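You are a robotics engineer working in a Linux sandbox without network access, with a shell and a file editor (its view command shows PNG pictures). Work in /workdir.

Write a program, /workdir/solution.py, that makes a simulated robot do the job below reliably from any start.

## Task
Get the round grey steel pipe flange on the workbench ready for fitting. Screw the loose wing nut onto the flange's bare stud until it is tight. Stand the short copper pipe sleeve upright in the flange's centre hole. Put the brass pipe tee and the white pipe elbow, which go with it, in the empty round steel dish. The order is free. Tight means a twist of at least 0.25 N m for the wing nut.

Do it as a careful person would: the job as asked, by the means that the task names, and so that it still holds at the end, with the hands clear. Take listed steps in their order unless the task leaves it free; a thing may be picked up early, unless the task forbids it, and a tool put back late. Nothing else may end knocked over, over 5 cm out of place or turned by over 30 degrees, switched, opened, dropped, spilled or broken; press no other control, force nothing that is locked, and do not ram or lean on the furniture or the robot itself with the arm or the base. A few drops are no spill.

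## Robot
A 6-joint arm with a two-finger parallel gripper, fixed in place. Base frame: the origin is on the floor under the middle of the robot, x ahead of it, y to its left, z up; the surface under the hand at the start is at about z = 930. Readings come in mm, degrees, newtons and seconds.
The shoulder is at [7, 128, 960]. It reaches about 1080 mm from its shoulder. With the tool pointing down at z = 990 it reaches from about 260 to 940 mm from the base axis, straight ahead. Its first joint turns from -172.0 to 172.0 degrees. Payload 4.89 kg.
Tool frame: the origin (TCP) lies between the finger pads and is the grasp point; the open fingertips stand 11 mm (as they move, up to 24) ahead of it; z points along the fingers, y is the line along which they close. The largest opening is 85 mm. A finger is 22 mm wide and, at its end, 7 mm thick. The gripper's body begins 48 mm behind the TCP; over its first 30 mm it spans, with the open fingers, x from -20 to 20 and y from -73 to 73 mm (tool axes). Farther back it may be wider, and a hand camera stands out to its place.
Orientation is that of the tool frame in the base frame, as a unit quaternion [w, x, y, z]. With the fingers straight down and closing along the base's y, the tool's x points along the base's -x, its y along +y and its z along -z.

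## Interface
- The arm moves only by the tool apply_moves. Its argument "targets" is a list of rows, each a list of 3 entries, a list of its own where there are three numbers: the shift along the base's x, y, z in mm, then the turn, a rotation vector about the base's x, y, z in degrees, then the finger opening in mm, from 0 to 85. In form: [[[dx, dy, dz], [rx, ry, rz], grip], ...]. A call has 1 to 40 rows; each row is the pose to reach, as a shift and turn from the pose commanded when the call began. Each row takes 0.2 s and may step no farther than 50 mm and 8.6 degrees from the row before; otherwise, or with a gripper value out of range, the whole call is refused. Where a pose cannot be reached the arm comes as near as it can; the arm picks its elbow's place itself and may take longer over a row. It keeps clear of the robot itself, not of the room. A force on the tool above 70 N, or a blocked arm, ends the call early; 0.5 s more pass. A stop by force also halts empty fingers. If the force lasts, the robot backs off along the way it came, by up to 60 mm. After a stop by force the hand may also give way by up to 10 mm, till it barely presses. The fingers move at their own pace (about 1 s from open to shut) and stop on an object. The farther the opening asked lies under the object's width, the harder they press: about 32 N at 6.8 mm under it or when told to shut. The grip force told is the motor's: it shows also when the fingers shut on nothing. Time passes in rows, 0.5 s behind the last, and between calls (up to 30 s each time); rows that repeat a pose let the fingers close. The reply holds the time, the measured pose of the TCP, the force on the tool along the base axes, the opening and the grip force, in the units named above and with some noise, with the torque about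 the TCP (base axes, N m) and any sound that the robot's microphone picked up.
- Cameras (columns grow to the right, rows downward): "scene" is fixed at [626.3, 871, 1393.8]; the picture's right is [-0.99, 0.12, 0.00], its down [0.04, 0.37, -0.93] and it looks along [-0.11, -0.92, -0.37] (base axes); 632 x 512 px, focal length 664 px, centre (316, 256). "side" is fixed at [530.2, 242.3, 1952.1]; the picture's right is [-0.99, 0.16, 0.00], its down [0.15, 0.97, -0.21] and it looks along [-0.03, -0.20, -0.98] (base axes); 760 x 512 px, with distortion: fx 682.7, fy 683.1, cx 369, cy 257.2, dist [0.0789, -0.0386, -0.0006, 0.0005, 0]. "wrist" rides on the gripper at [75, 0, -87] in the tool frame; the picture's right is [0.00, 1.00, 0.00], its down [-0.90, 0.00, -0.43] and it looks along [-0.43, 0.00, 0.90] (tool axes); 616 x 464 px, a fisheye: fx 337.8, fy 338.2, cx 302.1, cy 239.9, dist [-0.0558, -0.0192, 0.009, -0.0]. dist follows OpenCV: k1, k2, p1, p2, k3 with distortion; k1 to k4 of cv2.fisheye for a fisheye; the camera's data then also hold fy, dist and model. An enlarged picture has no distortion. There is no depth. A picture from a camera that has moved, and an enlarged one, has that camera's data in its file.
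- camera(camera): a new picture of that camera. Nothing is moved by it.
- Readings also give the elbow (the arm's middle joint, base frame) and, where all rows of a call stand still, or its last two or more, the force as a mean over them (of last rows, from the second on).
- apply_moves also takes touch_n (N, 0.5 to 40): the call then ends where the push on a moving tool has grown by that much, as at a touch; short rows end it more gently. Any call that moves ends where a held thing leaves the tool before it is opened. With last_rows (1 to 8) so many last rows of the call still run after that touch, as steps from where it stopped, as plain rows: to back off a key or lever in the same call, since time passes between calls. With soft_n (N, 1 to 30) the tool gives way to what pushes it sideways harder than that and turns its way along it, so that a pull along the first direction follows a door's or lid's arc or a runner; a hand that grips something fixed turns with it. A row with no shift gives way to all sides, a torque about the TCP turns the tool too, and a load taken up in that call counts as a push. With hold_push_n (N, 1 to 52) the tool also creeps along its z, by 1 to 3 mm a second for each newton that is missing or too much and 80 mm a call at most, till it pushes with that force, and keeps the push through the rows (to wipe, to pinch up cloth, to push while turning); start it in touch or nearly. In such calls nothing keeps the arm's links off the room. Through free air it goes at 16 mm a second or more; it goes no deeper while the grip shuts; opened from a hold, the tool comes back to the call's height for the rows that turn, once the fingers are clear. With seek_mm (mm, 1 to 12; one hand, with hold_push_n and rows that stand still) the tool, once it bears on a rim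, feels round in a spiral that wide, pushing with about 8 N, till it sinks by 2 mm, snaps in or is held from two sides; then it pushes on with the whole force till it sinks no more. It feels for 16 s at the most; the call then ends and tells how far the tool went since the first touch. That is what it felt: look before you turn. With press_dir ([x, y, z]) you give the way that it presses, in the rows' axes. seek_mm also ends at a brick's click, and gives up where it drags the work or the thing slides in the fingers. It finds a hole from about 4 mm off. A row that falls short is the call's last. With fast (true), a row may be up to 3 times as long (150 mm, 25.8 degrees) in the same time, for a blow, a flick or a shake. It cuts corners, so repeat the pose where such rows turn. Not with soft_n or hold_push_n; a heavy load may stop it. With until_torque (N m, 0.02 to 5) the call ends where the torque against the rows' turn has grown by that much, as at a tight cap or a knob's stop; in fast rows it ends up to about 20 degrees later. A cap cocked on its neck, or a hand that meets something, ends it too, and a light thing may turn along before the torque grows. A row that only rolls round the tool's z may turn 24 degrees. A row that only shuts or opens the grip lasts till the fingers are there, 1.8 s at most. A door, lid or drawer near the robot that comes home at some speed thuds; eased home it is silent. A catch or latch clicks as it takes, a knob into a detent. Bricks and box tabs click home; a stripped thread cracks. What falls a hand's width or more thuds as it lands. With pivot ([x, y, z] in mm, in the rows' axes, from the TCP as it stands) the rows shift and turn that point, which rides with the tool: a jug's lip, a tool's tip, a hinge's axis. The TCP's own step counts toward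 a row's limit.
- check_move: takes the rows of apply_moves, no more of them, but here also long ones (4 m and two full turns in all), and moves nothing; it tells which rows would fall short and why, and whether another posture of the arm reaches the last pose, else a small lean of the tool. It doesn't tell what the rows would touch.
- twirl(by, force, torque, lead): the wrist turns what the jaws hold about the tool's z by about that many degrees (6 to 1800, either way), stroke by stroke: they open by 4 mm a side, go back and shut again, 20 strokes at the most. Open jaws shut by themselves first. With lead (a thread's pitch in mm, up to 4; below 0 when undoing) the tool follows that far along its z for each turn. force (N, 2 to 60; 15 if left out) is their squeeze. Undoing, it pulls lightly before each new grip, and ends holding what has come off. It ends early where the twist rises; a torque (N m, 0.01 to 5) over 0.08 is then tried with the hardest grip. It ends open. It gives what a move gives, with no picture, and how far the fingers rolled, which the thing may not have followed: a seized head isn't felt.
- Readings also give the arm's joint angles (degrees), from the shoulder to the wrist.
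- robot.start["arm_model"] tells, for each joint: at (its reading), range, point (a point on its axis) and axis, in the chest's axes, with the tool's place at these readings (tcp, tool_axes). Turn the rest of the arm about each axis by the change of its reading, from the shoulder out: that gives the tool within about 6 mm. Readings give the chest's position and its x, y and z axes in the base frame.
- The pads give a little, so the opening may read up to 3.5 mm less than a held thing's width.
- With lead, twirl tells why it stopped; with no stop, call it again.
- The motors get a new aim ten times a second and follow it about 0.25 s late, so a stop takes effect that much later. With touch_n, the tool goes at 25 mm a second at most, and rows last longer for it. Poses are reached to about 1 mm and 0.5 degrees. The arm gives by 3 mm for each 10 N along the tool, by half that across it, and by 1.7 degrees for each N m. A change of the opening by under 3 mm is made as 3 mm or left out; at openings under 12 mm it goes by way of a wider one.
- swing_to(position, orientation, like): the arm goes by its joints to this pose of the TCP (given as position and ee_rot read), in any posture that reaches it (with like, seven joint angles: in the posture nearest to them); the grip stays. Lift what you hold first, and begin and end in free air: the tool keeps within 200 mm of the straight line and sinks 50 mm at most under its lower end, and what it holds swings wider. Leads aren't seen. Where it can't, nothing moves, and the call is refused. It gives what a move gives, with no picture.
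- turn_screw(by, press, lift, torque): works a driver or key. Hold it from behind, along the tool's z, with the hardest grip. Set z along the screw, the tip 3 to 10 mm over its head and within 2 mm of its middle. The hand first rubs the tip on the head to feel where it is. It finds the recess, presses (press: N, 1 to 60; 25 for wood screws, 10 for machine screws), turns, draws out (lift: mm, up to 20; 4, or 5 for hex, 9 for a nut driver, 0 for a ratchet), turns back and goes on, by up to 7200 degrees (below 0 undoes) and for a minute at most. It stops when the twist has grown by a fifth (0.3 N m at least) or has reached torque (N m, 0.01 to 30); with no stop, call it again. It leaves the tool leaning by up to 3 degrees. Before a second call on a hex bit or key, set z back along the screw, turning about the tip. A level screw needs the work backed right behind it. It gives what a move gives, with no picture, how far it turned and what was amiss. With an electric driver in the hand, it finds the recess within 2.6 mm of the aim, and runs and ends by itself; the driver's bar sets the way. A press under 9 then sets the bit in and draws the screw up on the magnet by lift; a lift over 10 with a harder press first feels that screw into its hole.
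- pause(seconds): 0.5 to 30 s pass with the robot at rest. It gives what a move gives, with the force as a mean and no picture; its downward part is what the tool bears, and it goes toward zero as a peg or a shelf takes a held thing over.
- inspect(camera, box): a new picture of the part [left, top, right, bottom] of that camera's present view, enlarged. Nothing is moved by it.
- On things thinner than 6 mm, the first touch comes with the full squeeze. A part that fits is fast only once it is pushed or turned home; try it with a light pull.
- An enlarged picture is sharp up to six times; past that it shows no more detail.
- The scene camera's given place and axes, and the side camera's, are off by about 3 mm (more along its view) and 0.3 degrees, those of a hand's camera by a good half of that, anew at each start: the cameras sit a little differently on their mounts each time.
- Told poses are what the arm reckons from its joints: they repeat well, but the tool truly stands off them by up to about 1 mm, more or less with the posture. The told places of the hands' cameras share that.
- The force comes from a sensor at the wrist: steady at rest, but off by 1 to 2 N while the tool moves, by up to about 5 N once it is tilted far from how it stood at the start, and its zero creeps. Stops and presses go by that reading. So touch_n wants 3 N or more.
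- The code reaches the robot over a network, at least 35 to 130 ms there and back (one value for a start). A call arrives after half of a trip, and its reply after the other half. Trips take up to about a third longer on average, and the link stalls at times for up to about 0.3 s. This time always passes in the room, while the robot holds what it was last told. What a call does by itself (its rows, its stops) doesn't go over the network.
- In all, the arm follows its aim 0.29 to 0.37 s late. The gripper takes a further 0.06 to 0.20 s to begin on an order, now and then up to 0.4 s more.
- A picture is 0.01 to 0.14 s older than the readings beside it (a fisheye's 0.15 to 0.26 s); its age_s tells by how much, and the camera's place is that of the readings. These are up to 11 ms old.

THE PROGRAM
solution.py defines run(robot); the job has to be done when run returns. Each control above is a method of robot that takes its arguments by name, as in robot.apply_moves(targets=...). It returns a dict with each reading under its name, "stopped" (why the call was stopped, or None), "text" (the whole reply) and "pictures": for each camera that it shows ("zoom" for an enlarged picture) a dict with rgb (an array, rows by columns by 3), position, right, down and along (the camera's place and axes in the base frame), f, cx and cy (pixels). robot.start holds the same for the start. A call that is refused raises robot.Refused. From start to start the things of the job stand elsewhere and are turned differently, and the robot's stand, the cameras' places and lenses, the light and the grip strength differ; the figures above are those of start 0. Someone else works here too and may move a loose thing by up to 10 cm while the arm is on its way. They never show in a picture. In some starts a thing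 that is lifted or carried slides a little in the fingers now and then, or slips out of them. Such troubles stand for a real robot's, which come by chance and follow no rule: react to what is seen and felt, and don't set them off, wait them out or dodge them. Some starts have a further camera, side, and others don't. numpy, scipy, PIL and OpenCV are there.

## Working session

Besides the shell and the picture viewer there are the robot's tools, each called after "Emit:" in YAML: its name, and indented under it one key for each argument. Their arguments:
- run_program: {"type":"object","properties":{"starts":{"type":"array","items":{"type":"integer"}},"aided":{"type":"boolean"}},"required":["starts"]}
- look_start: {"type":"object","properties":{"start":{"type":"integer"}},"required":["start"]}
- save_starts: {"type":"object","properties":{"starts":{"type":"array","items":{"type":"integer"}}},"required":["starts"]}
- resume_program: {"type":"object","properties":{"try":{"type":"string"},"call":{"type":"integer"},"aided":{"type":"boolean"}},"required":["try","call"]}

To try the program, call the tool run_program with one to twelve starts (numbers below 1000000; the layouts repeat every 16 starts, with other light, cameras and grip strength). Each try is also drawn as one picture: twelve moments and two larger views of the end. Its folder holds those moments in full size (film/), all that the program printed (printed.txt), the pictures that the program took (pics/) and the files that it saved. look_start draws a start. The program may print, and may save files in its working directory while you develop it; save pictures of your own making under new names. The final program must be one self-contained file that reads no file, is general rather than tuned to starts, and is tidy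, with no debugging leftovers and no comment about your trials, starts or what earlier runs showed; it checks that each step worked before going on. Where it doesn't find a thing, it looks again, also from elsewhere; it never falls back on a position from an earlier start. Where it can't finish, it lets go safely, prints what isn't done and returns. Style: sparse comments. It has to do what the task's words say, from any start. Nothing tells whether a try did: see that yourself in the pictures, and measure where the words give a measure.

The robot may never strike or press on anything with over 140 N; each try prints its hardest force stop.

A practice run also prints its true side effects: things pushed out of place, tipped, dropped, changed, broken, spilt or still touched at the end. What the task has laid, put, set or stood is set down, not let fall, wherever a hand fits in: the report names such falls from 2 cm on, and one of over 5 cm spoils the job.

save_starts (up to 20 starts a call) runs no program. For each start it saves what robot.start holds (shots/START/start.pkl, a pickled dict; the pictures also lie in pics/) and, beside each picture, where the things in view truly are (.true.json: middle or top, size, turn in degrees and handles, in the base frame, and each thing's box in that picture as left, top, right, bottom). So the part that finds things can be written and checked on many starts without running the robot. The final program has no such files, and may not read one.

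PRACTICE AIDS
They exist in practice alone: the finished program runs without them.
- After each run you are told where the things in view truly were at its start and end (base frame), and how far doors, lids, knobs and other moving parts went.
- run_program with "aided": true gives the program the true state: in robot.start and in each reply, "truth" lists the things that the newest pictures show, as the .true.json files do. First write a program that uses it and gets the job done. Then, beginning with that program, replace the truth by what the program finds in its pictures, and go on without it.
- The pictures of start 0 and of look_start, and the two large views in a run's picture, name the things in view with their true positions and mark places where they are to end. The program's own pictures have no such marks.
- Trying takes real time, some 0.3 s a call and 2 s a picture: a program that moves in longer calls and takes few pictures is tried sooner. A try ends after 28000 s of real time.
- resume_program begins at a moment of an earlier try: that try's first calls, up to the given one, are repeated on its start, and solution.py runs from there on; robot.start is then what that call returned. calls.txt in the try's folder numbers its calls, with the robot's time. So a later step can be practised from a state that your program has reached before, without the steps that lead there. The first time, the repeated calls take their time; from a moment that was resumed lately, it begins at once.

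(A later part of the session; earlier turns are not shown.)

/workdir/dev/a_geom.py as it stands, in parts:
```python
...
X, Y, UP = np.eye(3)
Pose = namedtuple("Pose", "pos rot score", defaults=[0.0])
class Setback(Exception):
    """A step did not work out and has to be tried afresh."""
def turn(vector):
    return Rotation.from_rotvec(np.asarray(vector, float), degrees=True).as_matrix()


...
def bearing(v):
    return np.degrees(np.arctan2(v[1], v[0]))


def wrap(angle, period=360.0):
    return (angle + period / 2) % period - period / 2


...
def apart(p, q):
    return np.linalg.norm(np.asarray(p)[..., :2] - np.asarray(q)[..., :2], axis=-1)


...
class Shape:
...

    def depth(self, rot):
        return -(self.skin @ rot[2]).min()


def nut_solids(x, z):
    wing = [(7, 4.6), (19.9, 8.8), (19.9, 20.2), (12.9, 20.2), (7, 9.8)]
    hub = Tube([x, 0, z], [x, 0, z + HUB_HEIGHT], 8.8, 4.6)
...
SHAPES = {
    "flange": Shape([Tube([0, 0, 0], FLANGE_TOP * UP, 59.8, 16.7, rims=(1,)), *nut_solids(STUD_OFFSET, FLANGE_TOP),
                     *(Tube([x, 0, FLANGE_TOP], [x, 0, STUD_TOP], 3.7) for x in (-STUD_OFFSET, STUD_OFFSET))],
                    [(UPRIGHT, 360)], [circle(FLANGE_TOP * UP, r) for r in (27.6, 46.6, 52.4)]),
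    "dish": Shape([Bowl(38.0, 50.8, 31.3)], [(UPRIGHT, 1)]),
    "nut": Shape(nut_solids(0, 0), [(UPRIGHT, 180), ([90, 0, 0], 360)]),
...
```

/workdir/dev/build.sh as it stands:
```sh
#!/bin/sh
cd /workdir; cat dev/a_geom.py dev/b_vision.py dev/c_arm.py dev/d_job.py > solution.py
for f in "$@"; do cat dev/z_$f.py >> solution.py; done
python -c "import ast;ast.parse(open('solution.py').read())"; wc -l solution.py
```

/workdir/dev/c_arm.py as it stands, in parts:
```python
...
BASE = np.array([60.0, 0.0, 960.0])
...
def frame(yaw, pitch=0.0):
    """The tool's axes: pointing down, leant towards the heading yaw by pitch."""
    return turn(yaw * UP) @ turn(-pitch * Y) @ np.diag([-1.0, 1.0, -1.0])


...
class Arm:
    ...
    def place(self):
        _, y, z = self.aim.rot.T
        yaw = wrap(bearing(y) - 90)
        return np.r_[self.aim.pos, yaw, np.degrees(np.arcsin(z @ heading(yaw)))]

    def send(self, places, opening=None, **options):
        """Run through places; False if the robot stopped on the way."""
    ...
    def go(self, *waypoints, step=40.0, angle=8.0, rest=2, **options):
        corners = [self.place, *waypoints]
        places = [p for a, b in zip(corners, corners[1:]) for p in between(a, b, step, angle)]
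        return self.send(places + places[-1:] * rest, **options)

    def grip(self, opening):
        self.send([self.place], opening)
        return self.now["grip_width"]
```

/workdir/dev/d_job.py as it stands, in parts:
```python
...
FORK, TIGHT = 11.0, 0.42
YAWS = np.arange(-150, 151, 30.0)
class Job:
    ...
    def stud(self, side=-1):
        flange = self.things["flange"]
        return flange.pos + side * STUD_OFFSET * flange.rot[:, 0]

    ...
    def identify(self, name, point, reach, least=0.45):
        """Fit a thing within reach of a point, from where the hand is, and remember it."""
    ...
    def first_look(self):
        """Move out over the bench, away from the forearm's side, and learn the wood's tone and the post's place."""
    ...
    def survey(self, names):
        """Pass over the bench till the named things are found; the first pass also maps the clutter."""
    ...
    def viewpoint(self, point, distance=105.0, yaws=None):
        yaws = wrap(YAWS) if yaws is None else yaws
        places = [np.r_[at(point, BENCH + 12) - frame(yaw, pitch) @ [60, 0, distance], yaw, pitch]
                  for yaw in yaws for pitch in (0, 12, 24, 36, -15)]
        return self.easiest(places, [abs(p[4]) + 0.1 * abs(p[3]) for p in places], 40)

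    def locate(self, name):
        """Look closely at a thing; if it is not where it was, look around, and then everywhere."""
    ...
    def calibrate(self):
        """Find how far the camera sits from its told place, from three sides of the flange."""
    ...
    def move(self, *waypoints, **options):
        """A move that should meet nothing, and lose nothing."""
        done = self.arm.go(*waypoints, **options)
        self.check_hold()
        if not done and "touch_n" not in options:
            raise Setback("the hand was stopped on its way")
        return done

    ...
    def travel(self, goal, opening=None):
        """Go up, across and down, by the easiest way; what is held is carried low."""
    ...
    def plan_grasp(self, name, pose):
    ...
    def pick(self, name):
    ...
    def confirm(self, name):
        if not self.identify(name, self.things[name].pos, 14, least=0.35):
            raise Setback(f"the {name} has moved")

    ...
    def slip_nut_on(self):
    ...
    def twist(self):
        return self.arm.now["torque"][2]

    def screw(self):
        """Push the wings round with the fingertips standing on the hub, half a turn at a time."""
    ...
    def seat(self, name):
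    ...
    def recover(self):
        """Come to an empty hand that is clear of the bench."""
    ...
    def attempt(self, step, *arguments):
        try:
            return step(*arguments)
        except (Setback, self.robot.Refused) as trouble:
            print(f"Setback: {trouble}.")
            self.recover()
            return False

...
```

```bash
cd /workdir; cat dev/d_job.py
```

```text
# The job

Grip = namedtuple("Grip", "point across width bias", defaults=[0.0])
GRIPS = {
    "elbow": [Grip(-5.1 * (X + Y), unit(X + Y), 27.0), Grip(16 * X - 12 * Y, Y, 20.4, 8), Grip(16 * Y - 12 * X, X, 20.4, 8)],
    "tee": [Grip(5.7 * Y, Y, 27.2), Grip(0 * X, X, 39.0, 8)],
    "nut": [Grip(9 * UP, Y, 16.0)],
    "sleeve": [Grip(8 * UP, heading(a), 16.0) for a in range(0, 180, 30)],
    "lying nut": [Grip(10.5 * UP, X, 40.0)],
    "lying sleeve": [Grip(0 * UP, X, 16.0)],
}
Hold = namedtuple("Hold", "name pos rot width pitch")
CARRY_HEIGHT = BENCH + STUD_TOP + 6
FORK, TIGHT = 11.0, 0.42
YAWS = np.arange(-150, 151, 30.0)


class Job:
    def __init__(self, robot):
        self.robot, self.arm = robot, Arm(robot)
        self.things, self.views = {}, []
        self.hold = self.wood = self.post = self.space = self.lens_error = None
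        self.nut_on = self.tight = False

    # Looking

    def photo(self, point=None, half=None):
        """A whole picture from the wrist, or an enlarged one of half mm around a point."""
        hand = self.arm.pose
        if point is None:
            pic = self.robot.camera(camera="wrist")["pictures"]["wrist"]
        else:
            first, hand0 = self.robot.start["pictures"]["wrist"], Arm(self.robot).pose
            point = hand0.rot @ ((point - hand.pos) @ hand.rot) + hand0.pos
            r = np.clip(first["f"] * half / np.linalg.norm(point - first["position"]), 52, 200)
            u, v = np.clip(project(first, point), r, np.array(first["rgb"].shape[1::-1]) - r)
            pic = self.robot.inspect(camera="wrist", box=[int(c) for c in (u - r, v - r, u + r, v + r)])["pictures"]["zoom"]
        shift = 0 if self.lens_error is None else hand.rot @ self.lens_error
        return dict(pic, position=pic["position"] + shift, hand=hand.rot, open=self.arm.opening > 80, obscured=self.hold is not None)

    def stud(self, side=-1):
        flange = self.things["flange"]
        return flange.pos + side * STUD_OFFSET * flange.rot[:, 0]

    def inside(self, name, point, radius):
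        return name in self.things and apart(point, self.things[name].pos) < radius

    def supports(self, name, point, reach=0.0):
        """Heights at which a thing may rest near a point."""
        if name in ("flange", "dish"):
            return [BENCH]
        if self.inside("dish", point, 45):
            return [BENCH + 2]
        tops = [BENCH] if self.inside("flange", point, 12 + reach) or not self.inside("flange", point, 58 - reach) else []
        if self.inside("flange", point, 58 + reach) and not self.inside("flange", point, 12 - reach):
            tops.append(BENCH + FLANGE_TOP)
            if name == "nut" and apart(point, self.stud()) < 4 + reach:
                tops.append(BENCH + FLANGE_TOP + 8)
        return tops

    def identify(self, name, point, reach, least=0.45):
        """Fit a thing within reach of a point, from where the hand is, and remember it."""
        shape, rots = SHAPES[name], None
        if name == "flange" and name in self.things and (self.nut_on or self.hold):
            rots = [turn(a * UP) @ self.things[name].rot for a in range(-78, 79, 6)]
        pic = self.photo(at(point, BENCH + CUES[name][0]), shape.radius + reach + 10)
        poses = [p for top in self.supports(name, point, reach) for p in match(pic, shape, point, top, reach, rots)]
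        if name == "nut" and "flange" in self.things:
            poses = [p for p in poses if apart(p.pos, self.stud(1)) > 15]
        for pose in sorted(poses, key=lambda p: -p.score):
            if pose.score > least and (self.hold or colour_share(pic, name, pose, self.wood) > 0.3):
                self.things[name] = pose
                return pose
        return None

    def spot(self, name, pic, promise=0.0):
        """Try the likely places in a whole picture that was taken from where the hand is."""
        return any(self.identify(name, point, 20) for value, point in candidates(pic, name, self.wood) if value > promise)

    def outlooks(self):
        for k, x in enumerate((480, 630, 780)):
            for y in (100, 270, 440, 610)[::(-1) ** k] + (-70,) * (k == 2):
                options = [np.array([x, y, BENCH + 260, 0.5 * bearing([x, y]), pitch]) for pitch in (0, 10, 20, 30)]
                place = next((p for p in options if skeleton(p, 85)[0] > 0), None)
                if place is not None:
                    yield place

    def first_look(self):
        """Move out over the bench, away from the forearm's side, and learn the wood's tone and the post's place."""
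        start, place = self.arm.place, np.array([480, 100, BENCH + 260, -25, 0])
        self.move(np.r_[start[0], max(start[1], place[1]), start[2:]], place, opening=85)
        pic, P = self.photo(), lattice(CELL, BENCH)[:, :, 0]
        near = in_view(pic, P) & (apart(P, place[:3] + 60 * X) < 200)
        self.wood = np.median(sample(tone(pic["rgb"]), project(pic, P))[near], 0)
        self.post = find_post(pic, self.wood)

    def survey(self, names):
        """Pass over the bench till the named things are found; the first pass also maps the clutter."""
        wanted, mapping = list(names), self.space is None
        for place in self.outlooks():
            if (wanted or mapping) and self.strain(place, 85) < 50:
                self.travel(place, 85)
                pic = self.photo()
                wanted = [n for n in wanted if not self.spot(n, pic, PROMISE[n] if mapping else 0.0)]
                if mapping:
                    self.views.append((pic["position"], *bare_bench(pic, self.wood)))
        if mapping:
            self.space = free_space(self.views, self.things)
        return not wanted

    def viewpoint(self, point, distance=105.0, yaws=None):
        yaws = wrap(YAWS) if yaws is None else yaws
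        places = [np.r_[at(point, BENCH + 12) - frame(yaw, pitch) @ [60, 0, distance], yaw, pitch]
                  for yaw in yaws for pitch in (0, 12, 24, 36, -15)]
        return self.easiest(places, [abs(p[4]) + 0.1 * abs(p[3]) for p in places], 40)

    def locate(self, name):
        """Look closely at a thing; if it is not where it was, look around, and then everywhere."""
        for search in ("near", "all", None):
            if name in self.things:
                self.travel(self.viewpoint(self.things[name].pos))
                if self.identify(name, self.things[name].pos, 20):
                    return self.things[name]
            if search == "near" and name in self.things:
                for distance in (105.0, 210.0):
                    self.travel(self.viewpoint(self.things[name].pos, distance), 85)
                    if self.spot(name, self.photo()):
                        break
            elif search == "all" and not self.survey([name]):
                break
        raise Setback(f"the {name} was not found")

    def calibrate(self):
        """Find how far the camera sits from its told place, from three sides of the flange."""
        flange, rows, found = self.locate("flange"), [], []
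        middle = bearing(flange.pos - BASE)
        for offset in (-90, 0, 80):
            self.travel(self.viewpoint(flange.pos, yaws=middle + offset * np.array([1.0, 0.75, 0.5])))
            pic = self.photo(at(flange.pos, BENCH + FLANGE_TOP), 78)
            pose = max(match(pic, SHAPES["flange"], flange.pos, BENCH, 10, [flange.rot]), key=lambda p: p.score)
            pose = refine(pic, SHAPES["flange"], pose, (X, Y, 3 * unit(pose.pos - pic["position"])), pixels=(1.0, 0.5, 0.25, 0.2))
            rows.append(np.c_[X, Y, -pic["hand"]])
            found.append(pose.pos - BENCH * UP)
        rows, found = np.concatenate(rows), np.concatenate(found)
        solution = np.linalg.lstsq(rows, found, rcond=None)[0]
        if np.abs(rows @ solution - found).max() > 2.0:
            raise Setback("the flange did not stay put")
        self.lens_error = solution[2:]

    # Moving

    def gap(self, balls, skip=()):
        """The clearance of balls from the known things."""
        gaps = [SHAPES[n].distance((balls[..., :3] - p.pos) @ p.rot) - balls[..., 3] for n, p in self.things.items() if n not in skip]
        return np.min(gaps, 0).min(-1) if gaps else np.inf

    def strain(self, place, width, room=5.0, skip=None):
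        """Zero for an easy place; it grows near the arm's limits, the post, the clutter and known things."""
        slack, balls = skeleton(place, width)
        if self.post is not None:
            slack = min(slack + EASE, (apart(balls, self.post + 10 * X) - balls[:, 3]).min() - 28) - EASE
        cost = 2 * max(0.0, -slack) + 50 * max(0.0, -slack - 15)
        if self.space is not None:
            cells = (balls[:, :3] - [*AREA[0], BENCH + CELL / 2]) / CELL
            over = np.maximum(0, cells[:, 2] - self.space.shape[2]) * CELL
            clear = np.hypot(np.maximum(0, ndimage.map_coordinates(self.space, cells.T, order=1, mode="nearest")), over) - balls[:, 3]
            cost += 2 * max(0.0, room - clear.min())
        if skip is not None:
            cost += 10 * max(0.0, 2 - self.gap(balls, skip)) + 10 * max(0.0, BENCH + 8 - (balls[:42, 2] - balls[:42, 3]).min())
        return cost

    def easiest(self, places, costs, width, **options):
        best, least = None, np.inf
        for k in np.argsort(costs, kind="stable"):
            if costs[k] >= least:
                break
            cost = costs[k] + self.strain(places[k], width, **options)
            if cost < least:
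                best, least = places[k], cost
        return best

    def move(self, *waypoints, **options):
        """A move that should meet nothing, and lose nothing."""
        done = self.arm.go(*waypoints, **options)
        self.check_hold()
        if not done and "touch_n" not in options:
            raise Setback("the hand was stopped on its way")
        return done

    def check_hold(self):
        if self.hold and (self.arm.now["grip_width"] < 0.4 * self.hold.width or "left the tool" in (self.arm.now["stopped"] or "")):
            name = self.hold.name
            self.things[name], self.hold = self.held(), None
            self.robot.pause(seconds=2)
            raise Setback(f"the {name} slipped out")

    def held(self):
        hand = self.arm.pose
        return Pose(hand.pos + hand.rot @ self.hold.pos, hand.rot @ self.hold.rot)

    def travel(self, goal, opening=None):
        """Go up, across and down, by the easiest way; what is held is carried low."""
        start, width = self.arm.place, self.hold.width if self.hold else max(self.arm.opening, opening or 0)
        if np.abs(goal - start).max() < 2:
            return self.move(goal, opening=opening)
        floor = max(start[2], goal[2], 0 if self.hold else BENCH + 95)
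        vias = [None] + [np.array(v) for v in product(range(430, 800, 70), range(-110, 600, 70))]
        routes = []
        for lift, via in product((0, 25, 60, 120), vias):
            ends = [np.r_[p[:2], floor + lift, p[3:]] for p in (start, goal)]
            corners = ends if via is None else [ends[0], np.r_[via, ends[0][2:]], np.r_[via, ends[1][2:]], ends[1]]
            length = sum(apart(a, b) for a, b in zip(corners, corners[1:]))
            routes.append((0.05 * length + (1.0 if self.hold else 0.1) * lift + (via is not None), corners))
        best, least = None, np.inf
        spare = max(self.strain(p, width, 15) for p in (start, goal))
        for cost, corners in sorted(routes, key=lambda r: r[0]):
            if cost + spare >= least:
                break
            worst = spare
            for place in (p for a, b in zip(corners, corners[1:]) for p in [a, *between(a, b, 30, 20)]):
                worst = max(worst, self.strain(place, width, 15))
                if cost + worst >= least:
                    break
            else:
                best, least = corners, cost + worst
        if least > 600:
            raise Setback("there is no safe way there")
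        self.move(*best, goal, step=22 if self.hold else 40, opening=opening)

    def with_part_at(self, point, yaw, pitch):
        return np.r_[point - frame(yaw, pitch) @ self.hold.pos, yaw, pitch]

    def with_part_over(self, point, height, yaw, pitch):
        """The place at which the held part's lowest point is at a height."""
        depth = SHAPES[self.hold.name].depth(frame(yaw, pitch) @ self.hold.rot)
        return self.with_part_at(at(point, height + depth), yaw, pitch)

    # Picking up and putting down

    def plan_grasp(self, name, pose):
        lying = name in ("nut", "sleeve") and pose.rot[2, 2] < 0.8
        floor = pose.pos[2] - SHAPES[name].depth(pose.rot)
        options = []
        for grip, side in product(GRIPS["lying " + name if lying else name], (-1, 1)):
            across, point = side * pose.rot @ grip.across, pose.pos + pose.rot @ grip.point
            yaw = wrap(bearing(across) - 90)
            if abs(across[2]) > 0.45:
                continue
            if not lying:
                pitches = [(p, p) for p in (0, 10, -10, 20, -20, 30, -30)]
            else:
                pitches = [(40, -50), (30, -60), (-50, 40), (-60, 30)]
                if name == "nut":
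                    pitches = pitches[:2] if pose.rot[:, 2] @ heading(yaw) < 0 else pitches[2:]
            for (pitch, then), extra in product(pitches, (0,) if lying else (0, 3)):
                ahead = frame(yaw, pitch)[:, 2]
                z = max(point[2] - 6, floor + 1.2 + 11 * abs(np.sin(np.radians(pitch)))) + extra
                place = np.r_[point + ahead * ((z - point[2]) / ahead[2] - tip_ahead(grip.width)), yaw, pitch]
                cost = grip.bias + 4 * extra + 0.05 * abs(yaw) + abs(then if lying else pitch) + 20 * (pitch != 0 and name in ("nut", "sleeve"))
                cost += self.strain(place, grip.width + 14, skip=[name]) + self.strain(raised(place, 45), grip.width + 14)
                options.append((cost, place, grip.width, then))
        if not options or min(o[0] for o in options) > 600:
            raise Setback(f"the {name} cannot be gripped where it lies")
        return min(options, key=lambda o: o[0])[1:]

    def pick(self, name):
        pose = self.things[name]
        for _ in range(3):
            place, width, then = self.plan_grasp(name, pose)
            self.travel(np.r_[place[:3] - 40 * frame(*place[3:])[:, 2] + 10 * UP, place[3:]], width + 14)
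            before, pose = pose, self.identify(name, pose.pos, 12, least=0.35)
            if pose is None:
                raise Setback(f"the {name} has moved")
            if apart(pose.pos, before.pos) < 4 and abs(pose.rot[2, 2] - before.rot[2, 2]) < 0.3:
                break
        else:
            raise Setback(f"the {name} does not lie still")
        if name == "sleeve" or np.trace(pose.rot.T @ before.rot) < 2.9:
            pose = pose._replace(rot=before.rot)
        shift = turn(wrap(bearing(pose.rot @ before.rot[0]) ) * UP)
        place = np.r_[at(pose.pos, before.pos[2]) + shift @ (place[:3] - before.pos), place[3] + bearing(shift[:, 0]), place[4]]
        approach = frame(*place[3:])[:, 2]
        self.move(np.r_[place[:3] - 26 * approach, place[3:]], rest=0)
        if not self.move(place, step=5, touch_n=5) and np.linalg.norm(self.arm.pose.pos - place[:3]) > 3.5:
            raise Setback(f"the fingers met something beside the {name}")
        felt = self.arm.grip(0)
        if abs(felt - width) > 5:
            self.arm.grip(width + 14)
            raise Setback(f"the {name} was not gripped properly")
        hand = self.arm.pose
        self.hold = Hold(name, (pose.pos - hand.pos) @ hand.rot * [1, 1, 1], hand.rot.T @ pose.rot, felt, then)
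        del self.things[name]
        self.move(raised(self.arm.place, max(10.0, CARRY_HEIGHT - pose.pos[2] + SHAPES[name].depth(pose.rot))), step=15, rest=0)

    def let_go(self, spread=8.0):
        name, width = self.hold.name, self.hold.width
        self.things[name], self.hold = self.held(), None
        self.arm.grip(width + spread)
        place = self.arm.place
        back = np.r_[place[:3] - 25 * frame(*place[3:])[:, 2], place[3:]]
        self.move(back, raised(back, 30), step=10, rest=0)

    def park(self):
        """Set the held part down on a free patch of the bench, the right way up."""
        here, pitch = self.held().pos, self.hold.pitch
        points = lattice(3 * CELL, BENCH).reshape(-1, 3)
        room = np.minimum(self.space[::3, ::3, 0].ravel(), self.gap(np.c_[points + 8 * UP, np.zeros(len(points))][:, None]))
        easy = np.array([560.0, 250.0])
        costs = 0.1 * apart(points, here) + 0.5 * np.maximum(0, apart(points, easy) - 180) + 2 * np.maximum(0, 65 - room)
        options = [(costs[k] + 0.03 * abs(yaw - self.arm.place[3]), points[k], yaw) for k in np.argsort(costs)[:25] for yaw in YAWS]
        places = [self.with_part_over(point, BENCH, yaw, pitch) for _, point, yaw in options]
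        place = self.easiest(places, [o[0] for o in options], self.hold.width + 8, room=12.0, skip=[])
        self.travel(raised(place, CARRY_HEIGHT - BENCH))
        self.move(raised(place, 12), step=15, rest=0)
        self.move(raised(place, -3), step=3, touch_n=4)
        self.let_go(12.0)

    def fetch_upright(self, name):
        """Take a part from straight above, first standing it up or shifting it if that is needed."""
        self.pick(name)
        if abs(self.arm.place[4]) > 5:
            self.park()
            self.locate(name)
            self.pick(name)
        if abs(self.arm.place[4]) > 5:
            raise Setback(f"the {name} could not be taken from above")

    def confirm(self, name):
        if not self.identify(name, self.things[name].pos, 14, least=0.35):
            raise Setback(f"the {name} has moved")

    # The dish

    def dish_place(self, yaws=YAWS, tilts=(0, 8, 16, 24, -8, -16)):
        """Where to open the hand in the dish: low, clear of the wall and the other part, and leaving room."""
        hold, dish = self.hold, self.things["dish"].pos
        skin = SHAPES[hold.name].skin[::2] @ hold.rot.T + hold.pos
        balls = np.r_[np.c_[skin, np.zeros(len(skin))], finger_balls(hold.width + 6)]
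        offsets = np.array([(x, y, z) for x, y, z in product(range(-24, 25, 3), range(-24, 25, 3), (0, 6, 12)) if np.hypot(x, y) < 25])
        others = [n for n in self.things if n != "dish" and self.inside("dish", self.things[n].pos, 50)]
        skip = [n for n in self.things if n not in others + ["dish"]]
        places, costs = [], []
        for yaw, tilt in product(yaws, tilts):
            rot = frame(yaw, hold.pitch + tilt)
            around = np.c_[(balls[:, :3] - hold.pos) @ rot.T, balls[:, 3]]
            centres = dish + offsets + (2.5 - (around[:, 2] - around[:, 3]).min()) * UP
            if self.strain(self.with_part_at(centres[len(centres) // 2], yaw, hold.pitch + tilt), hold.width) > 600:
                continue
            gaps = self.gap(around + np.c_[centres, np.zeros(len(centres))][:, None], skip)
            cost = 6 * np.maximum(0, 1.5 - gaps) + offsets[:, 2] - (np.minimum(gaps, 4) if others else 0.8 * apart(offsets, [0, 0]))
            places.append(self.with_part_at(centres[cost.argmin()], yaw, hold.pitch + tilt))
            costs.append(cost.min() + 0.4 * abs(tilt) + 0.03 * abs(yaw) + self.strain(raised(places[-1], 40), hold.width))
        if not places:
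            raise Setback("the dish is out of reach")
        return self.easiest(places, costs, hold.width + 6)

    def stow(self, name):
        self.locate("dish")
        if self.is_done(name):
            return
        self.pick(name)
        dish, place = self.things["dish"].pos, self.dish_place()
        hover = self.with_part_over(dish, CARRY_HEIGHT, *place[3:])
        self.travel(np.r_[place[:2], hover[2:]])
        self.confirm("dish")
        place[:3] += self.things["dish"].pos - dish
        self.move(np.r_[place[:2], hover[2] - 8, place[3:]], step=10, rest=0)
        self.move(raised(place, -1), step=4, touch_n=4)
        if self.arm.pose.pos[2] > place[2] + 22:
            self.move(hover, step=10)
            raise Setback(f"the {name} met something above the dish")
        self.let_go(6.0)

    # The flange

    def hover_over_flange(self, point, yaws, costs):
        places = [self.with_part_over(point, CARRY_HEIGHT, wrap(yaw), 0) for yaw in yaws]
        self.travel(self.easiest(places, costs, self.hold.width))
        self.confirm("flange")

    def check_slide(self):
        """See how the held part sits between the fingers now."""
        shape, hand, pose = SHAPES[self.hold.name], self.arm.pose, self.held()
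        pic = dict(self.photo(pose.pos, 32), obscured=False)
        x, y, z = hand.rot.T
        level = max(match(pic, shape, pose.pos, pose.pos[2] - shape.depth(pose.rot), 9, [pose.rot]), key=lambda p: p.score)
        if level.score < 0.5 or abs((level.pos - pose.pos) @ x) > 1.0:
            starts = [Pose(p, turn(a * y) @ pose.rot) for a in (-12, -6, 0, 6, 12)
                      for p in (level.pos, pose.pos + 0.5 * (level.pos - pose.pos) - 0.7 * ((level.pos - pose.pos) @ x) * z)]
            level = max((refine(pic, shape, s, (x, y, z), (y,), (0.5, 0.25, 0.12), 0.002) for s in starts), key=lambda p: p.score)
        if level.score < 0.35:
            raise Setback(f"the {self.hold.name} has shifted in the fingers")
        self.hold = self.hold._replace(pos=(level.pos - hand.pos) @ hand.rot, rot=hand.rot.T @ level.rot)
        return float(np.degrees(np.arctan2(self.hold.rot[0, 2], -self.hold.rot[2, 2])))

    def slip_nut_on(self):
        self.fetch_upright("nut")
        offsets = np.arange(-180, 180, 20)
        self.hover_over_flange(self.stud(), bearing(self.stud() - self.things["flange"].pos) + offsets, 0.1 * np.abs(offsets))
        pitch = self.check_slide()
        if abs(pitch) > 15:
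            raise Setback("the nut has tilted in the fingers")
        top = self.with_part_at(at(self.stud(), BENCH + STUD_TOP), self.arm.place[3], pitch)
        self.move(raised(top, 4), step=3, angle=3)
        self.move(raised(top, -20), step=3, touch_n=4)
        if self.arm.pose.pos[2] > top[2] - 9:
            self.arm.send([self.arm.place] * 3, hold_push_n=8, seek_mm=4)
            self.check_hold()
        if self.arm.pose.pos[2] > top[2] - 6:
            self.move(raised(top, 8), step=3)
            raise Setback("the nut did not go onto the stud")
        self.nut_on = True
        self.let_go(12.0)

    def twist(self):
        return self.arm.now["torque"][2]

    def screw(self):
        """Push the wings round with the fingertips standing on the hub, half a turn at a time."""
        stud, wings = self.stud(), bearing(self.things["nut"].rot[:, 0])
        seated = BENCH + FLANGE_TOP + HUB_HEIGHT + tip_ahead(FORK)
        high, low = bearing(stud - BASE) + [100, -135]
        play = np.degrees(np.arcsin((FORK - 3.5) / 22))
        level, first = seated + 9, None
        for stroke in range(32):
            place = np.r_[at(stud, level + 13), high - (high - wings) % 180, 0]
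            if stroke:
                self.arm.go(np.r_[place[:3], self.arm.place[3:]], rest=0)
                self.move(place, angle=20)
            else:
                self.travel(place, FORK)
            zero = self.twist()
            if self.move(np.r_[at(stud, seated - 4), place[3:]], step=3, touch_n=4) or self.arm.pose.pos[2] > level + 2.5:
                raise Setback("the fingers missed the nut's hub")
            level = self.arm.pose.pos[2]
            first = first or level
            near = level < seated + 2.5
            if self.arm.go(np.r_[self.arm.place[:3], low, 0], angle=8 if near else 12, rest=0, hold_push_n=12 if near else 5, until_torque=0.12):
                if stroke == 7 and level > first - 1.5 and not near:
                    raise Setback("the thread did not catch")
            elif not near:
                self.arm.go(self.arm.place + [0, 0, 0, 100, 0], angle=12, rest=0, hold_push_n=3)
                raise Setback("the nut jammed before its seat")
            elif self.tighten(zero, low - 15):
                self.tight = True
                return self.move(raised(self.arm.place, 40), step=10)
            wings = self.arm.place[3] + play
        raise Setback("the nut did not become tight")

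    def tighten(self, zero, limit):
        """Turn on in small steps, pressing the flange to the bench so that it stays, then ease off."""
        push, twists = 28.0, [0.0]
        while twists[-1] < TIGHT and self.arm.place[3] > limit and len(twists) < 40:
            if len(twists) > 3 and 0.15 < twists[-1] < twists[-3] + 0.01:
                if push > 45:
                    break
                push += 6
            self.arm.send([self.arm.place - [0, 0, 0, 3, 0]] * 3, hold_push_n=push)
            twists.append(self.twist() - zero)
        for _ in range(6):
            if self.twist() - zero < 0.08:
                break
            self.arm.send([self.arm.place + [0, 0, 0, 2, 0]] * 3, hold_push_n=push)
        return max(twists) > 0.8 * TIGHT

    def fasten(self, name):
        self.locate("flange")
        self.nut_on = apart(self.locate(name).pos, self.stud()) < 4
        if not self.nut_on:
            return self.slip_nut_on()
        self.locate("flange")
        self.screw()

    def seat(self, name):
        self.locate("flange")
        if self.is_done(name):
            return
        self.fetch_upright(name)
        offsets = np.array([0, 180, 20, -20, 160, 200, 45, -45, 135, 225])
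        yaws = wrap(bearing(self.things["flange"].rot[:, 0]) + offsets)
        self.hover_over_flange(self.things["flange"].pos, yaws, np.abs(wrap(offsets, 180)) + 0.05 * np.abs(yaws))
        pitch = np.clip(self.check_slide(), -10, 10)
        place = self.with_part_over(self.things["flange"].pos, BENCH, self.arm.place[3], pitch)
        lowest = BENCH + FLANGE_TOP + 0.5 + tip_ahead(self.hold.width)
        self.move(raised(place, FLANGE_TOP + 14), step=8)
        self.move(np.r_[place[:2], max(place[2] - 2, lowest), place[3:]], step=3, touch_n=4)
        if self.arm.pose.pos[2] > place[2] + 9:
            self.move(raised(place, CARRY_HEIGHT - BENCH), step=10)
            raise Setback("the sleeve did not go into the hole")
        self.let_go(8.0)

    # The whole

    def is_done(self, name):
        pose = self.locate(name)
        if name == "nut":
            return self.tight and apart(pose.pos, self.stud()) < 4
        if name == "sleeve":
            return self.inside("flange", pose.pos, 10) and pose.rot[2, 2] > 0.9
        return self.inside("dish", pose.pos, 42)

    def recover(self):
        """Come to an empty hand that is clear of the bench."""
        if self.hold:
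            try:
                self.park()
            except Setback:
                pass
        if self.hold:
            self.arm.go(self.with_part_over(self.held().pos, BENCH - 2, *self.arm.place[3:]), step=4, touch_n=4)
            self.things[self.hold.name], width, self.hold = self.held(), self.hold.width, None
            self.arm.grip(width + 12)
        self.arm.go(raised(self.arm.place, max(0.0, BENCH + 95 - self.arm.place[2])), step=10)

    def attempt(self, step, *arguments):
        try:
            return step(*arguments)
        except (Setback, self.robot.Refused) as trouble:
            print(f"Setback: {trouble}.")
            self.recover()
            return False

    def finish(self, name):
        step = {"nut": self.fasten, "sleeve": self.seat}.get(name, self.stow)
        for _ in range(10):
            self.attempt(step, name)
            if self.attempt(self.is_done, name):
                return True
        return False


PROMISE = {"flange": 1.5, "dish": 1.5, "nut": 1.2, "sleeve": 0.35, "tee": 0.35, "elbow": 0.25}
TASKS = {"elbow": "the elbow is not in the dish", "tee": "the tee is not in the dish",
         "nut": "the wing nut is not tight on the stud", "sleeve": "the sleeve does not stand in the flange"}


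def run(robot):
    job = Job(robot)
    job.first_look()
    job.survey(SHAPES)
    for _ in range(3):
        if job.lens_error is None:
            job.attempt(job.calibrate)
    left = [name for name in TASKS if not job.finish(name)]
    job.recover()
    print("Not done: " + "; ".join(TASKS[name] for name in left) + "." if left else "All done.")
```

```bash
cd /workdir; python - <<'E'
import re
s=open('dev/d_job.py').read()

# tighten
a=s.index('    def tighten(self, zero, limit):'); b=s.index('    def seat(self, name):')
s=s[:a]+'''    def roll(self, angle, push):
        self.arm.send([self.arm.place + [0, 0, 0, angle, 0]] * 3, hold_push_n=push)

    def tighten(self, zero):
        """Shut on the stud and turn on in small steps, pressing the flange to the bench so that it stays put."""
        self.arm.go(self.arm.place + [0, 0, 0, 15, 0], rest=0)
        self.arm.grip(0)
        push, twists = 34.0, [0.0]
        self.roll(0, push)
        while twists[-1] < TIGHT and len(twists) < 18 and push < 52:
            self.roll(-3, push)
            twists.append(self.twist() - zero)
            if len(twists) > 3 and 0.2 < twists[-1] < twists[-3] + 0.02:
                push += 6
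        for _ in range(4):
            if self.twist() - zero > 0.15:
                self.roll(2, min(push, 46))
        self.arm.go(np.r_[self.arm.pose.pos, self.arm.place[3:]])
        self.arm.grip(24)
        return max(twists) > 0.8 * TIGHT

    def fasten(self, name):
        self.locate("flange")
        self.nut_on = apart(self.locate(name).pos, self.stud()) < 4
        if not self.nut_on:
            self.slip_nut_on()
            self.locate("flange")
            if apart(self.locate(name).pos, self.stud()) > 4:
                raise Setback("the nut did not stay on the stud")
        self.confirm("flange")
        self.screw()

'''+s[b:]
s=s.replace("elif self.tighten(zero, low - 15):","elif self.tighten(zero):")
s=s.replace("                self.move(place, angle=20)\n","                self.move(place, angle=20, opening=FORK)\n")
s=s.replace("FORK, TIGHT = 11.0, 0.42","FORK, TIGHT = 11.0, 0.44")

# pick
a=s.index('    def pick(self, name):'); b=s.index('        approach = frame(*place[3:])[:, 2]')
s=s[:a]+'''    def pick(self, name):
        pose = self.things[name]
        for _ in range(3):
            place, width, then = self.plan_grasp(name, pose)
            self.travel(np.r_[place[:3] - 40 * frame(*place[3:])[:, 2] + 10 * UP, place[3:]], width + 14)
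            before, pose = pose, self.confirm(name)
            swing = wrap(bearing(pose.rot @ before.rot[0]), SHAPES[name].period(pose.rot))
            if apart(pose.pos, before.pos) < 4 and abs(swing) < 12 and pose.rot[2] @ before.rot[2] > 0.9:
                break
        else:
            raise Setback(f"the {name} does not lie still")
        pose = Pose(pose.pos, turn(swing * UP) @ before.rot)
        place = np.r_[pose.pos + turn(swing * UP) @ (place[:3] - before.pos), place[3] + swing, place[4]]
'''+s[b:]
s=s.replace(" @ hand.rot * [1, 1, 1],"," @ hand.rot,")
s=s.replace('''        if not self.identify(name, self.things[name].pos, 14, least=0.35):
            raise Setback(f"the {name} has moved")
''','''        if not self.identify(name, self.things[name].pos, 14, least=0.35):
            raise Setback(f"the {name} has moved")
        return self.things[name]
''')
s=s.replace('''    def viewpoint(self, point, distance=105.0, yaws=None):
        yaws = wrap(YAWS) if yaws is None else yaws
''','''    def viewpoint(self, point, distance=105.0, yaws=YAWS):
''')
s=s.replace('''PROMISE = {"flange": 1.5, "dish": 1.5, "nut": 1.2, "sleeve": 0.35, "tee": 0.35, "elbow": 0.25}
''','')
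s=s.replace('''YAWS = np.arange(-150, 151, 30.0)
''','''YAWS = np.arange(-150, 151, 30.0)
PROMISE = {"flange": 1.5, "dish": 1.5, "nut": 1.2, "sleeve": 0.35, "tee": 0.35, "elbow": 0.25}
''')
a=s.index('    def finish(self, name):')
s=s[:a]+'''    def get_bearings(self):
        if self.wood is None:
            self.first_look()
        if self.space is None:
            self.survey(SHAPES)
        self.calibrate()
        return True

    def finish(self, name):
        step = {"nut": self.fasten, "sleeve": self.seat}.get(name, self.stow)
        for _ in range(10):
            self.attempt(step, name)
            if self.attempt(self.is_done, name):
                return True
        return False


TASKS = {"elbow": "the elbow is not in the dish", "tee": "the tee is not in the dish",
         "nut": "the wing nut is not tight on the stud", "sleeve": "the sleeve does not stand in the flange"}


def run(robot):
    job, left = Job(robot), list(TASKS)
    if any(job.attempt(job.get_bearings) for _ in range(3)) or job.space is not None:
        for _ in range(2):
            for name in left:
                job.finish(name)
            left = [name for name in TASKS if not job.attempt(job.is_done, name)]
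            if not left:
                break
    job.recover()
    print("Not done: " + "; ".join(TASKS[name] for name in left) + "." if left else "All done.")
'''
open('dev/d_job.py','w').write(s)

s=open('dev/a_geom.py').read()
s=s.replace('''    def depth(self, rot):
        return -(self.skin @ rot[2]).min()
''','''    def depth(self, rot):
        return -(self.skin @ rot[2]).min()

    def period(self, rot):
        return max(self.rests, key=lambda rest: rest[0][2] @ rot[2])[1]
''')
open('dev/a_geom.py','w').write(s)

s=open('dev/c_arm.py').read()
s=s.replace('''        yaw = wrap(bearing(y) - 90)
''','''        middle = bearing(self.aim.pos - BASE) - 15
        yaw = middle + wrap(bearing(y) - 90 - middle)
''')
open('dev/c_arm.py','w').write(s)
E
dev/build.sh debug
```

```text
1123 solution.py
```

Emit:
run_program:
  starts: [0,1,2,4]
  aided: true

```text
start 0: the program ran to its end; ended at 373 s after 191 calls; force stops 0; side effects: none; picture: runs/017_start0/film.png
truly, at the start (base frame, mm): steel flange middle [643.0, 205.0, 950.0], turned -91.0 degrees; copper coupling middle [511.0, 234.0, 940.0], turned 148.0 degrees; plastic elbow middle [440.0, -59.0, 940.0], turned -107.0 degrees; parts dish middle [820.0, -78.0, 946.0], turned 161.0 degrees; brass tee middle [531.0, 159.0, 938.0], turned 163.0 degrees; wing nut middle [490.0, 200.0, 940.0], turned 180.0 degrees; wing nut middle [642.0, 169.0, 955.0], turned -91.0 degrees; cross-head screwdriver middle [630.0, 410.0, 942.0], turned -85.0 degrees; bulb tester switch middle [738.0, 230.0, 958.0], turned to -0.0 degrees (shut 0.0, open 50.0)
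truly, at the end (base frame, mm): steel flange middle [643.0, 205.0, 950.0], turned -92.0 degrees; copper coupling middle [643.0, 204.0, 940.0], turned -128.0 degrees; plastic elbow middle [810.0, -62.0, 944.0], turned -13.0 degrees; parts dish middle [820.0, -78.0, 946.0], turned 161.0 degrees; brass tee middle [825.0, -94.0, 942.0], turned 86.0 degrees; bulb tester switch middle [738.0, 230.0, 958.0], turned to -0.0 degrees (shut 0.0, open 50.0); wing nut middle [644.0, 241.0, 956.0], turned -84.0 degrees; wing nut middle [642.0, 169.0, 955.0], turned -92.0 degrees; bulb tester middle [810.0, 230.0, 986.0], turned -90.0 degrees; bulb tester cord middle [919.0, 156.0, 1012.0]; bulb tester plug middle [951.0, 150.0, 1168.0], turned -90.0 degrees; light bulb middle [910.0, 30.0, 989.0], turned 180.0 degrees; cross-head screwdriver middle [630.0, 410.0, 942.0], turned -85.0 degrees; bulb stand middle [910.0, 30.0, 952.0], turned 180.0 degrees; water pump pliers middle [649.0, -101.0, 938.0], turned -120.0 degrees; cordless screwdriver bit middle [891.0, 490.0, 964.0], turned to -0.0 degrees (shut 0.0, open 360.0)
truly, parts that move: bulb tester switch turns from 0 (shut) to 50 (open) degrees: -0 at the start, -0 to -0 on the way, -0 at the end; drafting lamp post turns from -60 (shut) to 60 (open) degrees: 0 at the start, 0 to 0 on the way, 0 at the end; drafting lamp switch turns from 0 (shut) to 50 (open) degrees: -0 at the start, -0 to -0 on the way, -0 at the end; right wood screw slides from 0 (shut) to 20 (open) mm: 0 at the start, 0 to 0 on the way, 0 at the end; middle wood screw slides from 0 (shut) to 20 (open) mm: 0 at the start, 0 to 0 on the way, 0 at the end; left wood screw slides from 0 (shut) to 20 (open) mm: 0 at the start, 0 to 0 on the way, 0 at the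 end; right nail slides from 0 (shut) to 26 (open) mm: 0 at the start, 0 to 0 on the way, 0 at the end; bench light switch turns from 0 (shut) to 50 (open) degrees: -0 at the start, -0 to -0 on the way, -0 at the end
All done.

start 1: the program ran to its end; ended at 1642 s after 1165 calls; force stops 0; side effects: none; picture: runs/017_start1/film.png
truly, at the start (base frame, mm): steel flange middle [691.0, 163.0, 950.0], turned -162.0 degrees; copper coupling middle [433.0, 180.0, 940.0], turned 22.0 degrees; plastic elbow middle [388.0, 79.0, 940.0], turned -144.0 degrees; parts dish middle [860.0, 20.0, 946.0], turned 180.0 degrees; brass tee middle [404.0, 412.0, 938.0], turned -160.0 degrees; drafting lamp post middle [387.0, -220.0, 1198.0], turned to 0.0 degrees (shut -60.0, open 60.0); drafting lamp switch middle [375.0, -172.0, 960.0], turned to -0.0 degrees (shut 0.0, open 50.0); wing nut middle [657.0, 151.0, 955.0], turned -162.0 degrees; water pump pliers middle [699.0, -51.0, 938.0], turned -120.0 degrees; wing nut middle [540.0, 250.0, 940.0], turned 180.0 degrees
truly, at the end (base frame, mm): steel flange middle [691.0, 163.0, 950.0], turned -162.0 degrees; copper coupling middle [433.0, 180.0, 940.0], turned 22.0 degrees; plastic elbow middle [860.0, 4.0, 944.0], turned 140.0 degrees; parts dish middle [858.0, 23.0, 946.0], turned -179.0 degrees; brass tee middle [850.0, 41.0, 945.0], turned 120.0 degrees; wing nut middle [540.0, 250.0, 940.0], turned 180.0 degrees; wing nut middle [657.0, 151.0, 955.0], turned -162.0 degrees; water pump pliers middle [699.0, -51.0, 938.0], turned -120.0 degrees; bulb tester switch middle [789.0, 280.0, 958.0], turned to -0.0 degrees (shut 0.0, open 50.0); drafting lamp switch middle [375.0,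 -172.0, 960.0], turned to -0.0 degrees (shut 0.0, open 50.0); bulb tester middle [860.0, 280.0, 986.0], turned -90.0 degrees; cross-head screwdriver middle [680.0, 460.0, 942.0], turned -85.0 degrees; drafting lamp post middle [387.0, -220.0, 1198.0], turned to 0.0 degrees (shut -60.0, open 60.0)
truly, parts that move: drafting lamp post turns from -60 (shut) to 60 (open) degrees: 0 at the start, 0 to 0 on the way, 0 at the end; drafting lamp switch turns from 0 (shut) to 50 (open) degrees: -0 at the start, -0 to -0 on the way, -0 at the end; bulb tester switch turns from 0 (shut) to 50 (open) degrees: -0 at the start, -0 to -0 on the way, -0 at the end; right wood screw slides from 0 (shut) to 20 (open) mm: 0 at the start, 0 to 0 on the way, 0 at the end; middle wood screw slides from 0 (shut) to 20 (open) mm: 0 at the start, 0 to 0 on the way, 0 at the end; left wood screw slides from 0 (shut) to 20 (open) mm: 0 at the start, 0 to 0 on the way, 0 at the end; cordless screwdriver bit turns from 0 (shut) to 360 (open) degrees: -0 at the start, -0 to -0 on the way, -0 at the end; right nail slides from 0 (shut) to 26 (open) mm: 0 at the start, 0 to 0 on the way, 0 at the end
ck: the elbow has moved.
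Setback: the tee slipped out.
Setback: there is no safe way there.
Setback: there is no safe way there.
Setback: there is no safe way there.
Setback: the flange was not found.
Setback: the flange was not found.
Setback: the flange was not found.
Setback: the flange was not found.
Setback: the flange was not found.
Setback: the flange was not found.
Setback: the flange was not found.
Setback: the flange was not found.
Setback: the flange was not found.
Setback: the flange was not found.
Setback: the flange was not found.
Setback: the flange was not found.
Setback: the flange was not found.
Setback: the flange was not found.
Setback: the flange was not found.
Setback: the flange was not found.
Setback: the flange was not found.
Setback: the flange was not found.
Setback: the flange was not found.
Setback: the flange was not found.
Setback: there is no safe way there.
Setback: there is no safe way there.
Setback: there is no safe way there.
Setback: there is no safe way there.
Setback: there is no safe way there.
Setback: there is no safe way there.
Setback: there is no safe way there.
Setback: there is no safe way there.
Setback: there is no safe way there.
Setback: there is no safe way there.
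Setback: there is no safe way there.
Setback: there is no safe way there.
Setback: there is no safe way there.
Setback: there is no safe way there.
Setback: there is no safe way there.
Setback: there is no safe way there.
Setback: there is no safe way there.
Setback: there is no safe way there.
Setback: there is no safe way there.
Setback: there is no safe way there.
Setback: there is no safe way there.
Setback: the flange was not found.
Setback: the flange was not found.
Setback: the flange was not found.
Setback: the flange was not found.
Setback: the flange was not found.
Setback: the flange was not found.
Setback: the flange was not found.
Setback: the flange was not found.
Setback: the flange was not found.
Setback: the flange was not found.
Setback: the flange was not found.
Setback: the flange was not found.
Setback: the flange was not found.
Setback: the flange was not found.
Setback: the flange was not found.
Setback: the flange was not found.
Setback: the flange was not found.
Setback: the flange was not found.
Setback: the flange was not found.
Setback: the flange was not found.
Setback: there is no safe way there.
Not done: the elbow is not in the dish; the wing nut is not tight on the stud; the sleeve does not stand in the flange.

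start 2: the program ran to its end; ended at 446 s after 231 calls; force stops 0; side effects: none; picture: runs/017_start2/film.png
truly, at the start (base frame, mm): steel flange middle [770.0, 130.0, 950.0], turned -90.0 degrees; copper coupling middle [499.0, -49.0, 940.0], turned 149.0 degrees; plastic elbow middle [615.0, 63.0, 940.0], turned 154.0 degrees; parts dish middle [910.0, -30.0, 946.0], turned -180.0 degrees; brass tee middle [458.0, 344.0, 938.0], turned 46.0 degrees; drafting lamp post middle [437.0, -270.0, 1198.0], turned to 0.0 degrees (shut -60.0, open 60.0); drafting lamp switch middle [425.0, -221.0, 960.0], turned to -0.0 degrees (shut 0.0, open 50.0); water pump pliers middle [749.0, -101.0, 938.0], turned -120.0 degrees; wing nut middle [590.0, 200.0, 940.0], turned -180.0 degrees; wing nut middle [770.0, 94.0, 955.0], turned -90.0 degrees
truly, at the end (base frame, mm): steel flange middle [770.0, 130.0, 950.0], turned -90.0 degrees; copper coupling middle [771.0, 130.0, 940.0], turned -90.0 degrees; plastic elbow middle [910.0, -45.0, 944.0], turned 136.0 degrees; parts dish middle [910.0, -30.0, 946.0], turned -180.0 degrees; brass tee middle [902.0, -10.0, 947.0], turned -54.0 degrees; wing nut middle [770.0, 94.0, 955.0], turned -90.0 degrees; wing nut middle [770.0, 166.0, 956.0], turned -105.0 degrees; bulb tester switch middle [838.0, 230.0, 958.0], turned to -0.0 degrees (shut 0.0, open 50.0); bulb tester middle [910.0, 230.0, 986.0], turned -90.0 degrees; light bulb middle [1010.0, 30.0, 989.0], turned 180.0 degrees; bulb tester cord middle [1019.0, 156.0, 1012.0]; bulb stand middle [1010.0, 30.0, 952.0], turned -180.0 degrees; water pump pliers middle [749.0, -101.0, 938.0], turned -120.0 degrees; lid middle [950.0, -210.0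, 1064.0], turned -100.0 degrees; glass jar middle [950.0, -210.0, 999.0], turned -100.0 degrees; lid middle [1050.0, -180.0, 1064.0], turned -100.0 degrees
truly, parts that move: drafting lamp post turns from -60 (shut) to 60 (open) degrees: 0 at the start, 0 to 0 on the way, 0 at the end; drafting lamp switch turns from 0 (shut) to 50 (open) degrees: -0 at the start, -0 to -0 on the way, -0 at the end; bulb tester switch turns from 0 (shut) to 50 (open) degrees: -0 at the start, -0 to -0 on the way, -0 at the end; right wood screw slides from 0 (shut) to 20 (open) mm: 0 at the start, 0 to 0 on the way, 0 at the end; middle wood screw slides from 0 (shut) to 20 (open) mm: 0 at the start, 0 to 0 on the way, 0 at the end; left wood screw slides from 0 (shut) to 20 (open) mm: 0 at the start, 0 to 0 on the way, 0 at the end; cordless screwdriver bit turns from 0 (shut) to 360 (open) degrees: -0 at the start, -0 to -0 on the way, -0 at the end; middle nail slides from 0 (shut) to 26 (open) mm: 0 at the start, 0 to 0 on the way, 0 at the end
Setback: the sleeve was not gripped properly.
Setback: the sleeve slipped out.
All done.

start 4: the program ran to its end; ended at 465 s after 226 calls; force stops 0; side effects: none; picture: runs/017_start4/film.png
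truly, at the start (base frame, mm): steel flange middle [712.0, 253.0, 950.0], turned -138.0 degrees; copper coupling middle [502.0, 295.0, 940.0], turned -162.0 degrees; plastic elbow middle [426.0, -76.0, 940.0], turned 59.0 degrees; parts dish middle [910.0, 20.0, 946.0], turned -180.0 degrees; brass tee middle [502.0, 464.0, 938.0], turned -121.0 degrees; drafting lamp post middle [437.0, -220.0, 1198.0], turned to 0.0 degrees (shut -60.0, open 60.0); wing nut middle [590.0, 250.0, 940.0], turned -180.0 degrees; wing nut middle [685.0, 229.0, 955.0], turned -138.0 degrees; drafting lamp switch middle [425.0, -171.0, 960.0], turned to -0.0 degrees (shut 0.0, open 50.0); water pump pliers middle [749.0, -51.0, 938.0], turned -120.0 degrees
truly, at the end (base frame, mm): steel flange middle [712.0, 253.0, 950.0], turned -138.0 degrees; copper coupling middle [711.0, 253.0, 940.0], turned -133.0 degrees; plastic elbow middle [902.0, 4.0, 944.0], turned 91.0 degrees; parts dish middle [916.0, 17.0, 946.0], turned -177.0 degrees; brass tee middle [932.0, 20.0, 942.0], turned 176.0 degrees; wing nut middle [739.0, 277.0, 956.0], turned -131.0 degrees; bulb tester switch middle [838.0, 280.0, 958.0], turned to -0.0 degrees (shut 0.0, open 50.0); wing nut middle [685.0, 229.0, 955.0], turned -138.0 degrees; bulb tester middle [910.0, 280.0, 986.0], turned -90.0 degrees; bulb tester cord middle [1019.0, 206.0, 1012.0]; cross-head screwdriver middle [730.0, 460.0, 942.0], turned -85.0 degrees; light bulb middle [1010.0, 80.0, 989.0], turned 180.0 degrees; bulb tester plug middle [1051.0, 200.0, 1168.0], turned -90.0 degrees; water pump pliers middle [749.0, -51.0, 938.0], turned -120.0 degrees; bulb stand middle [1010.0, 80.0, 952.0], turned -180.0 degrees; cordless screwdriver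 bit middle [991.0, 540.0, 964.0], turned to -0.0 degrees (shut 0.0, open 360.0)
truly, parts that move: drafting lamp post turns from -60 (shut) to 60 (open) degrees: 0 at the start, 0 to 0 on the way, 0 at the end; drafting lamp switch turns from 0 (shut) to 50 (open) degrees: -0 at the start, -0 to -0 on the way, -0 at the end; bulb tester switch turns from 0 (shut) to 50 (open) degrees: -0 at the start, -0 to -0 on the way, -0 at the end; right wood screw slides from 0 (shut) to 20 (open) mm: 0 at the start, 0 to 0 on the way, 0 at the end; middle wood screw slides from 0 (shut) to 20 (open) mm: 0 at the start, 0 to 0 on the way, 0 at the end; left wood screw slides from 0 (shut) to 20 (open) mm: 0 at the start, 0 to 0 on the way, 0 at the end; cordless screwdriver bit turns from 0 (shut) to 360 (open) degrees: -0 at the start, -0 to -0 on the way, -0 at the end; cordless screwdriver trigger slides from 0 (shut) to 4 (open) mm: -0 at the start, -0 to -0 on the way, -0 at the end
Setback: the elbow has moved.
Setback: the tee slipped out.
All done.
```

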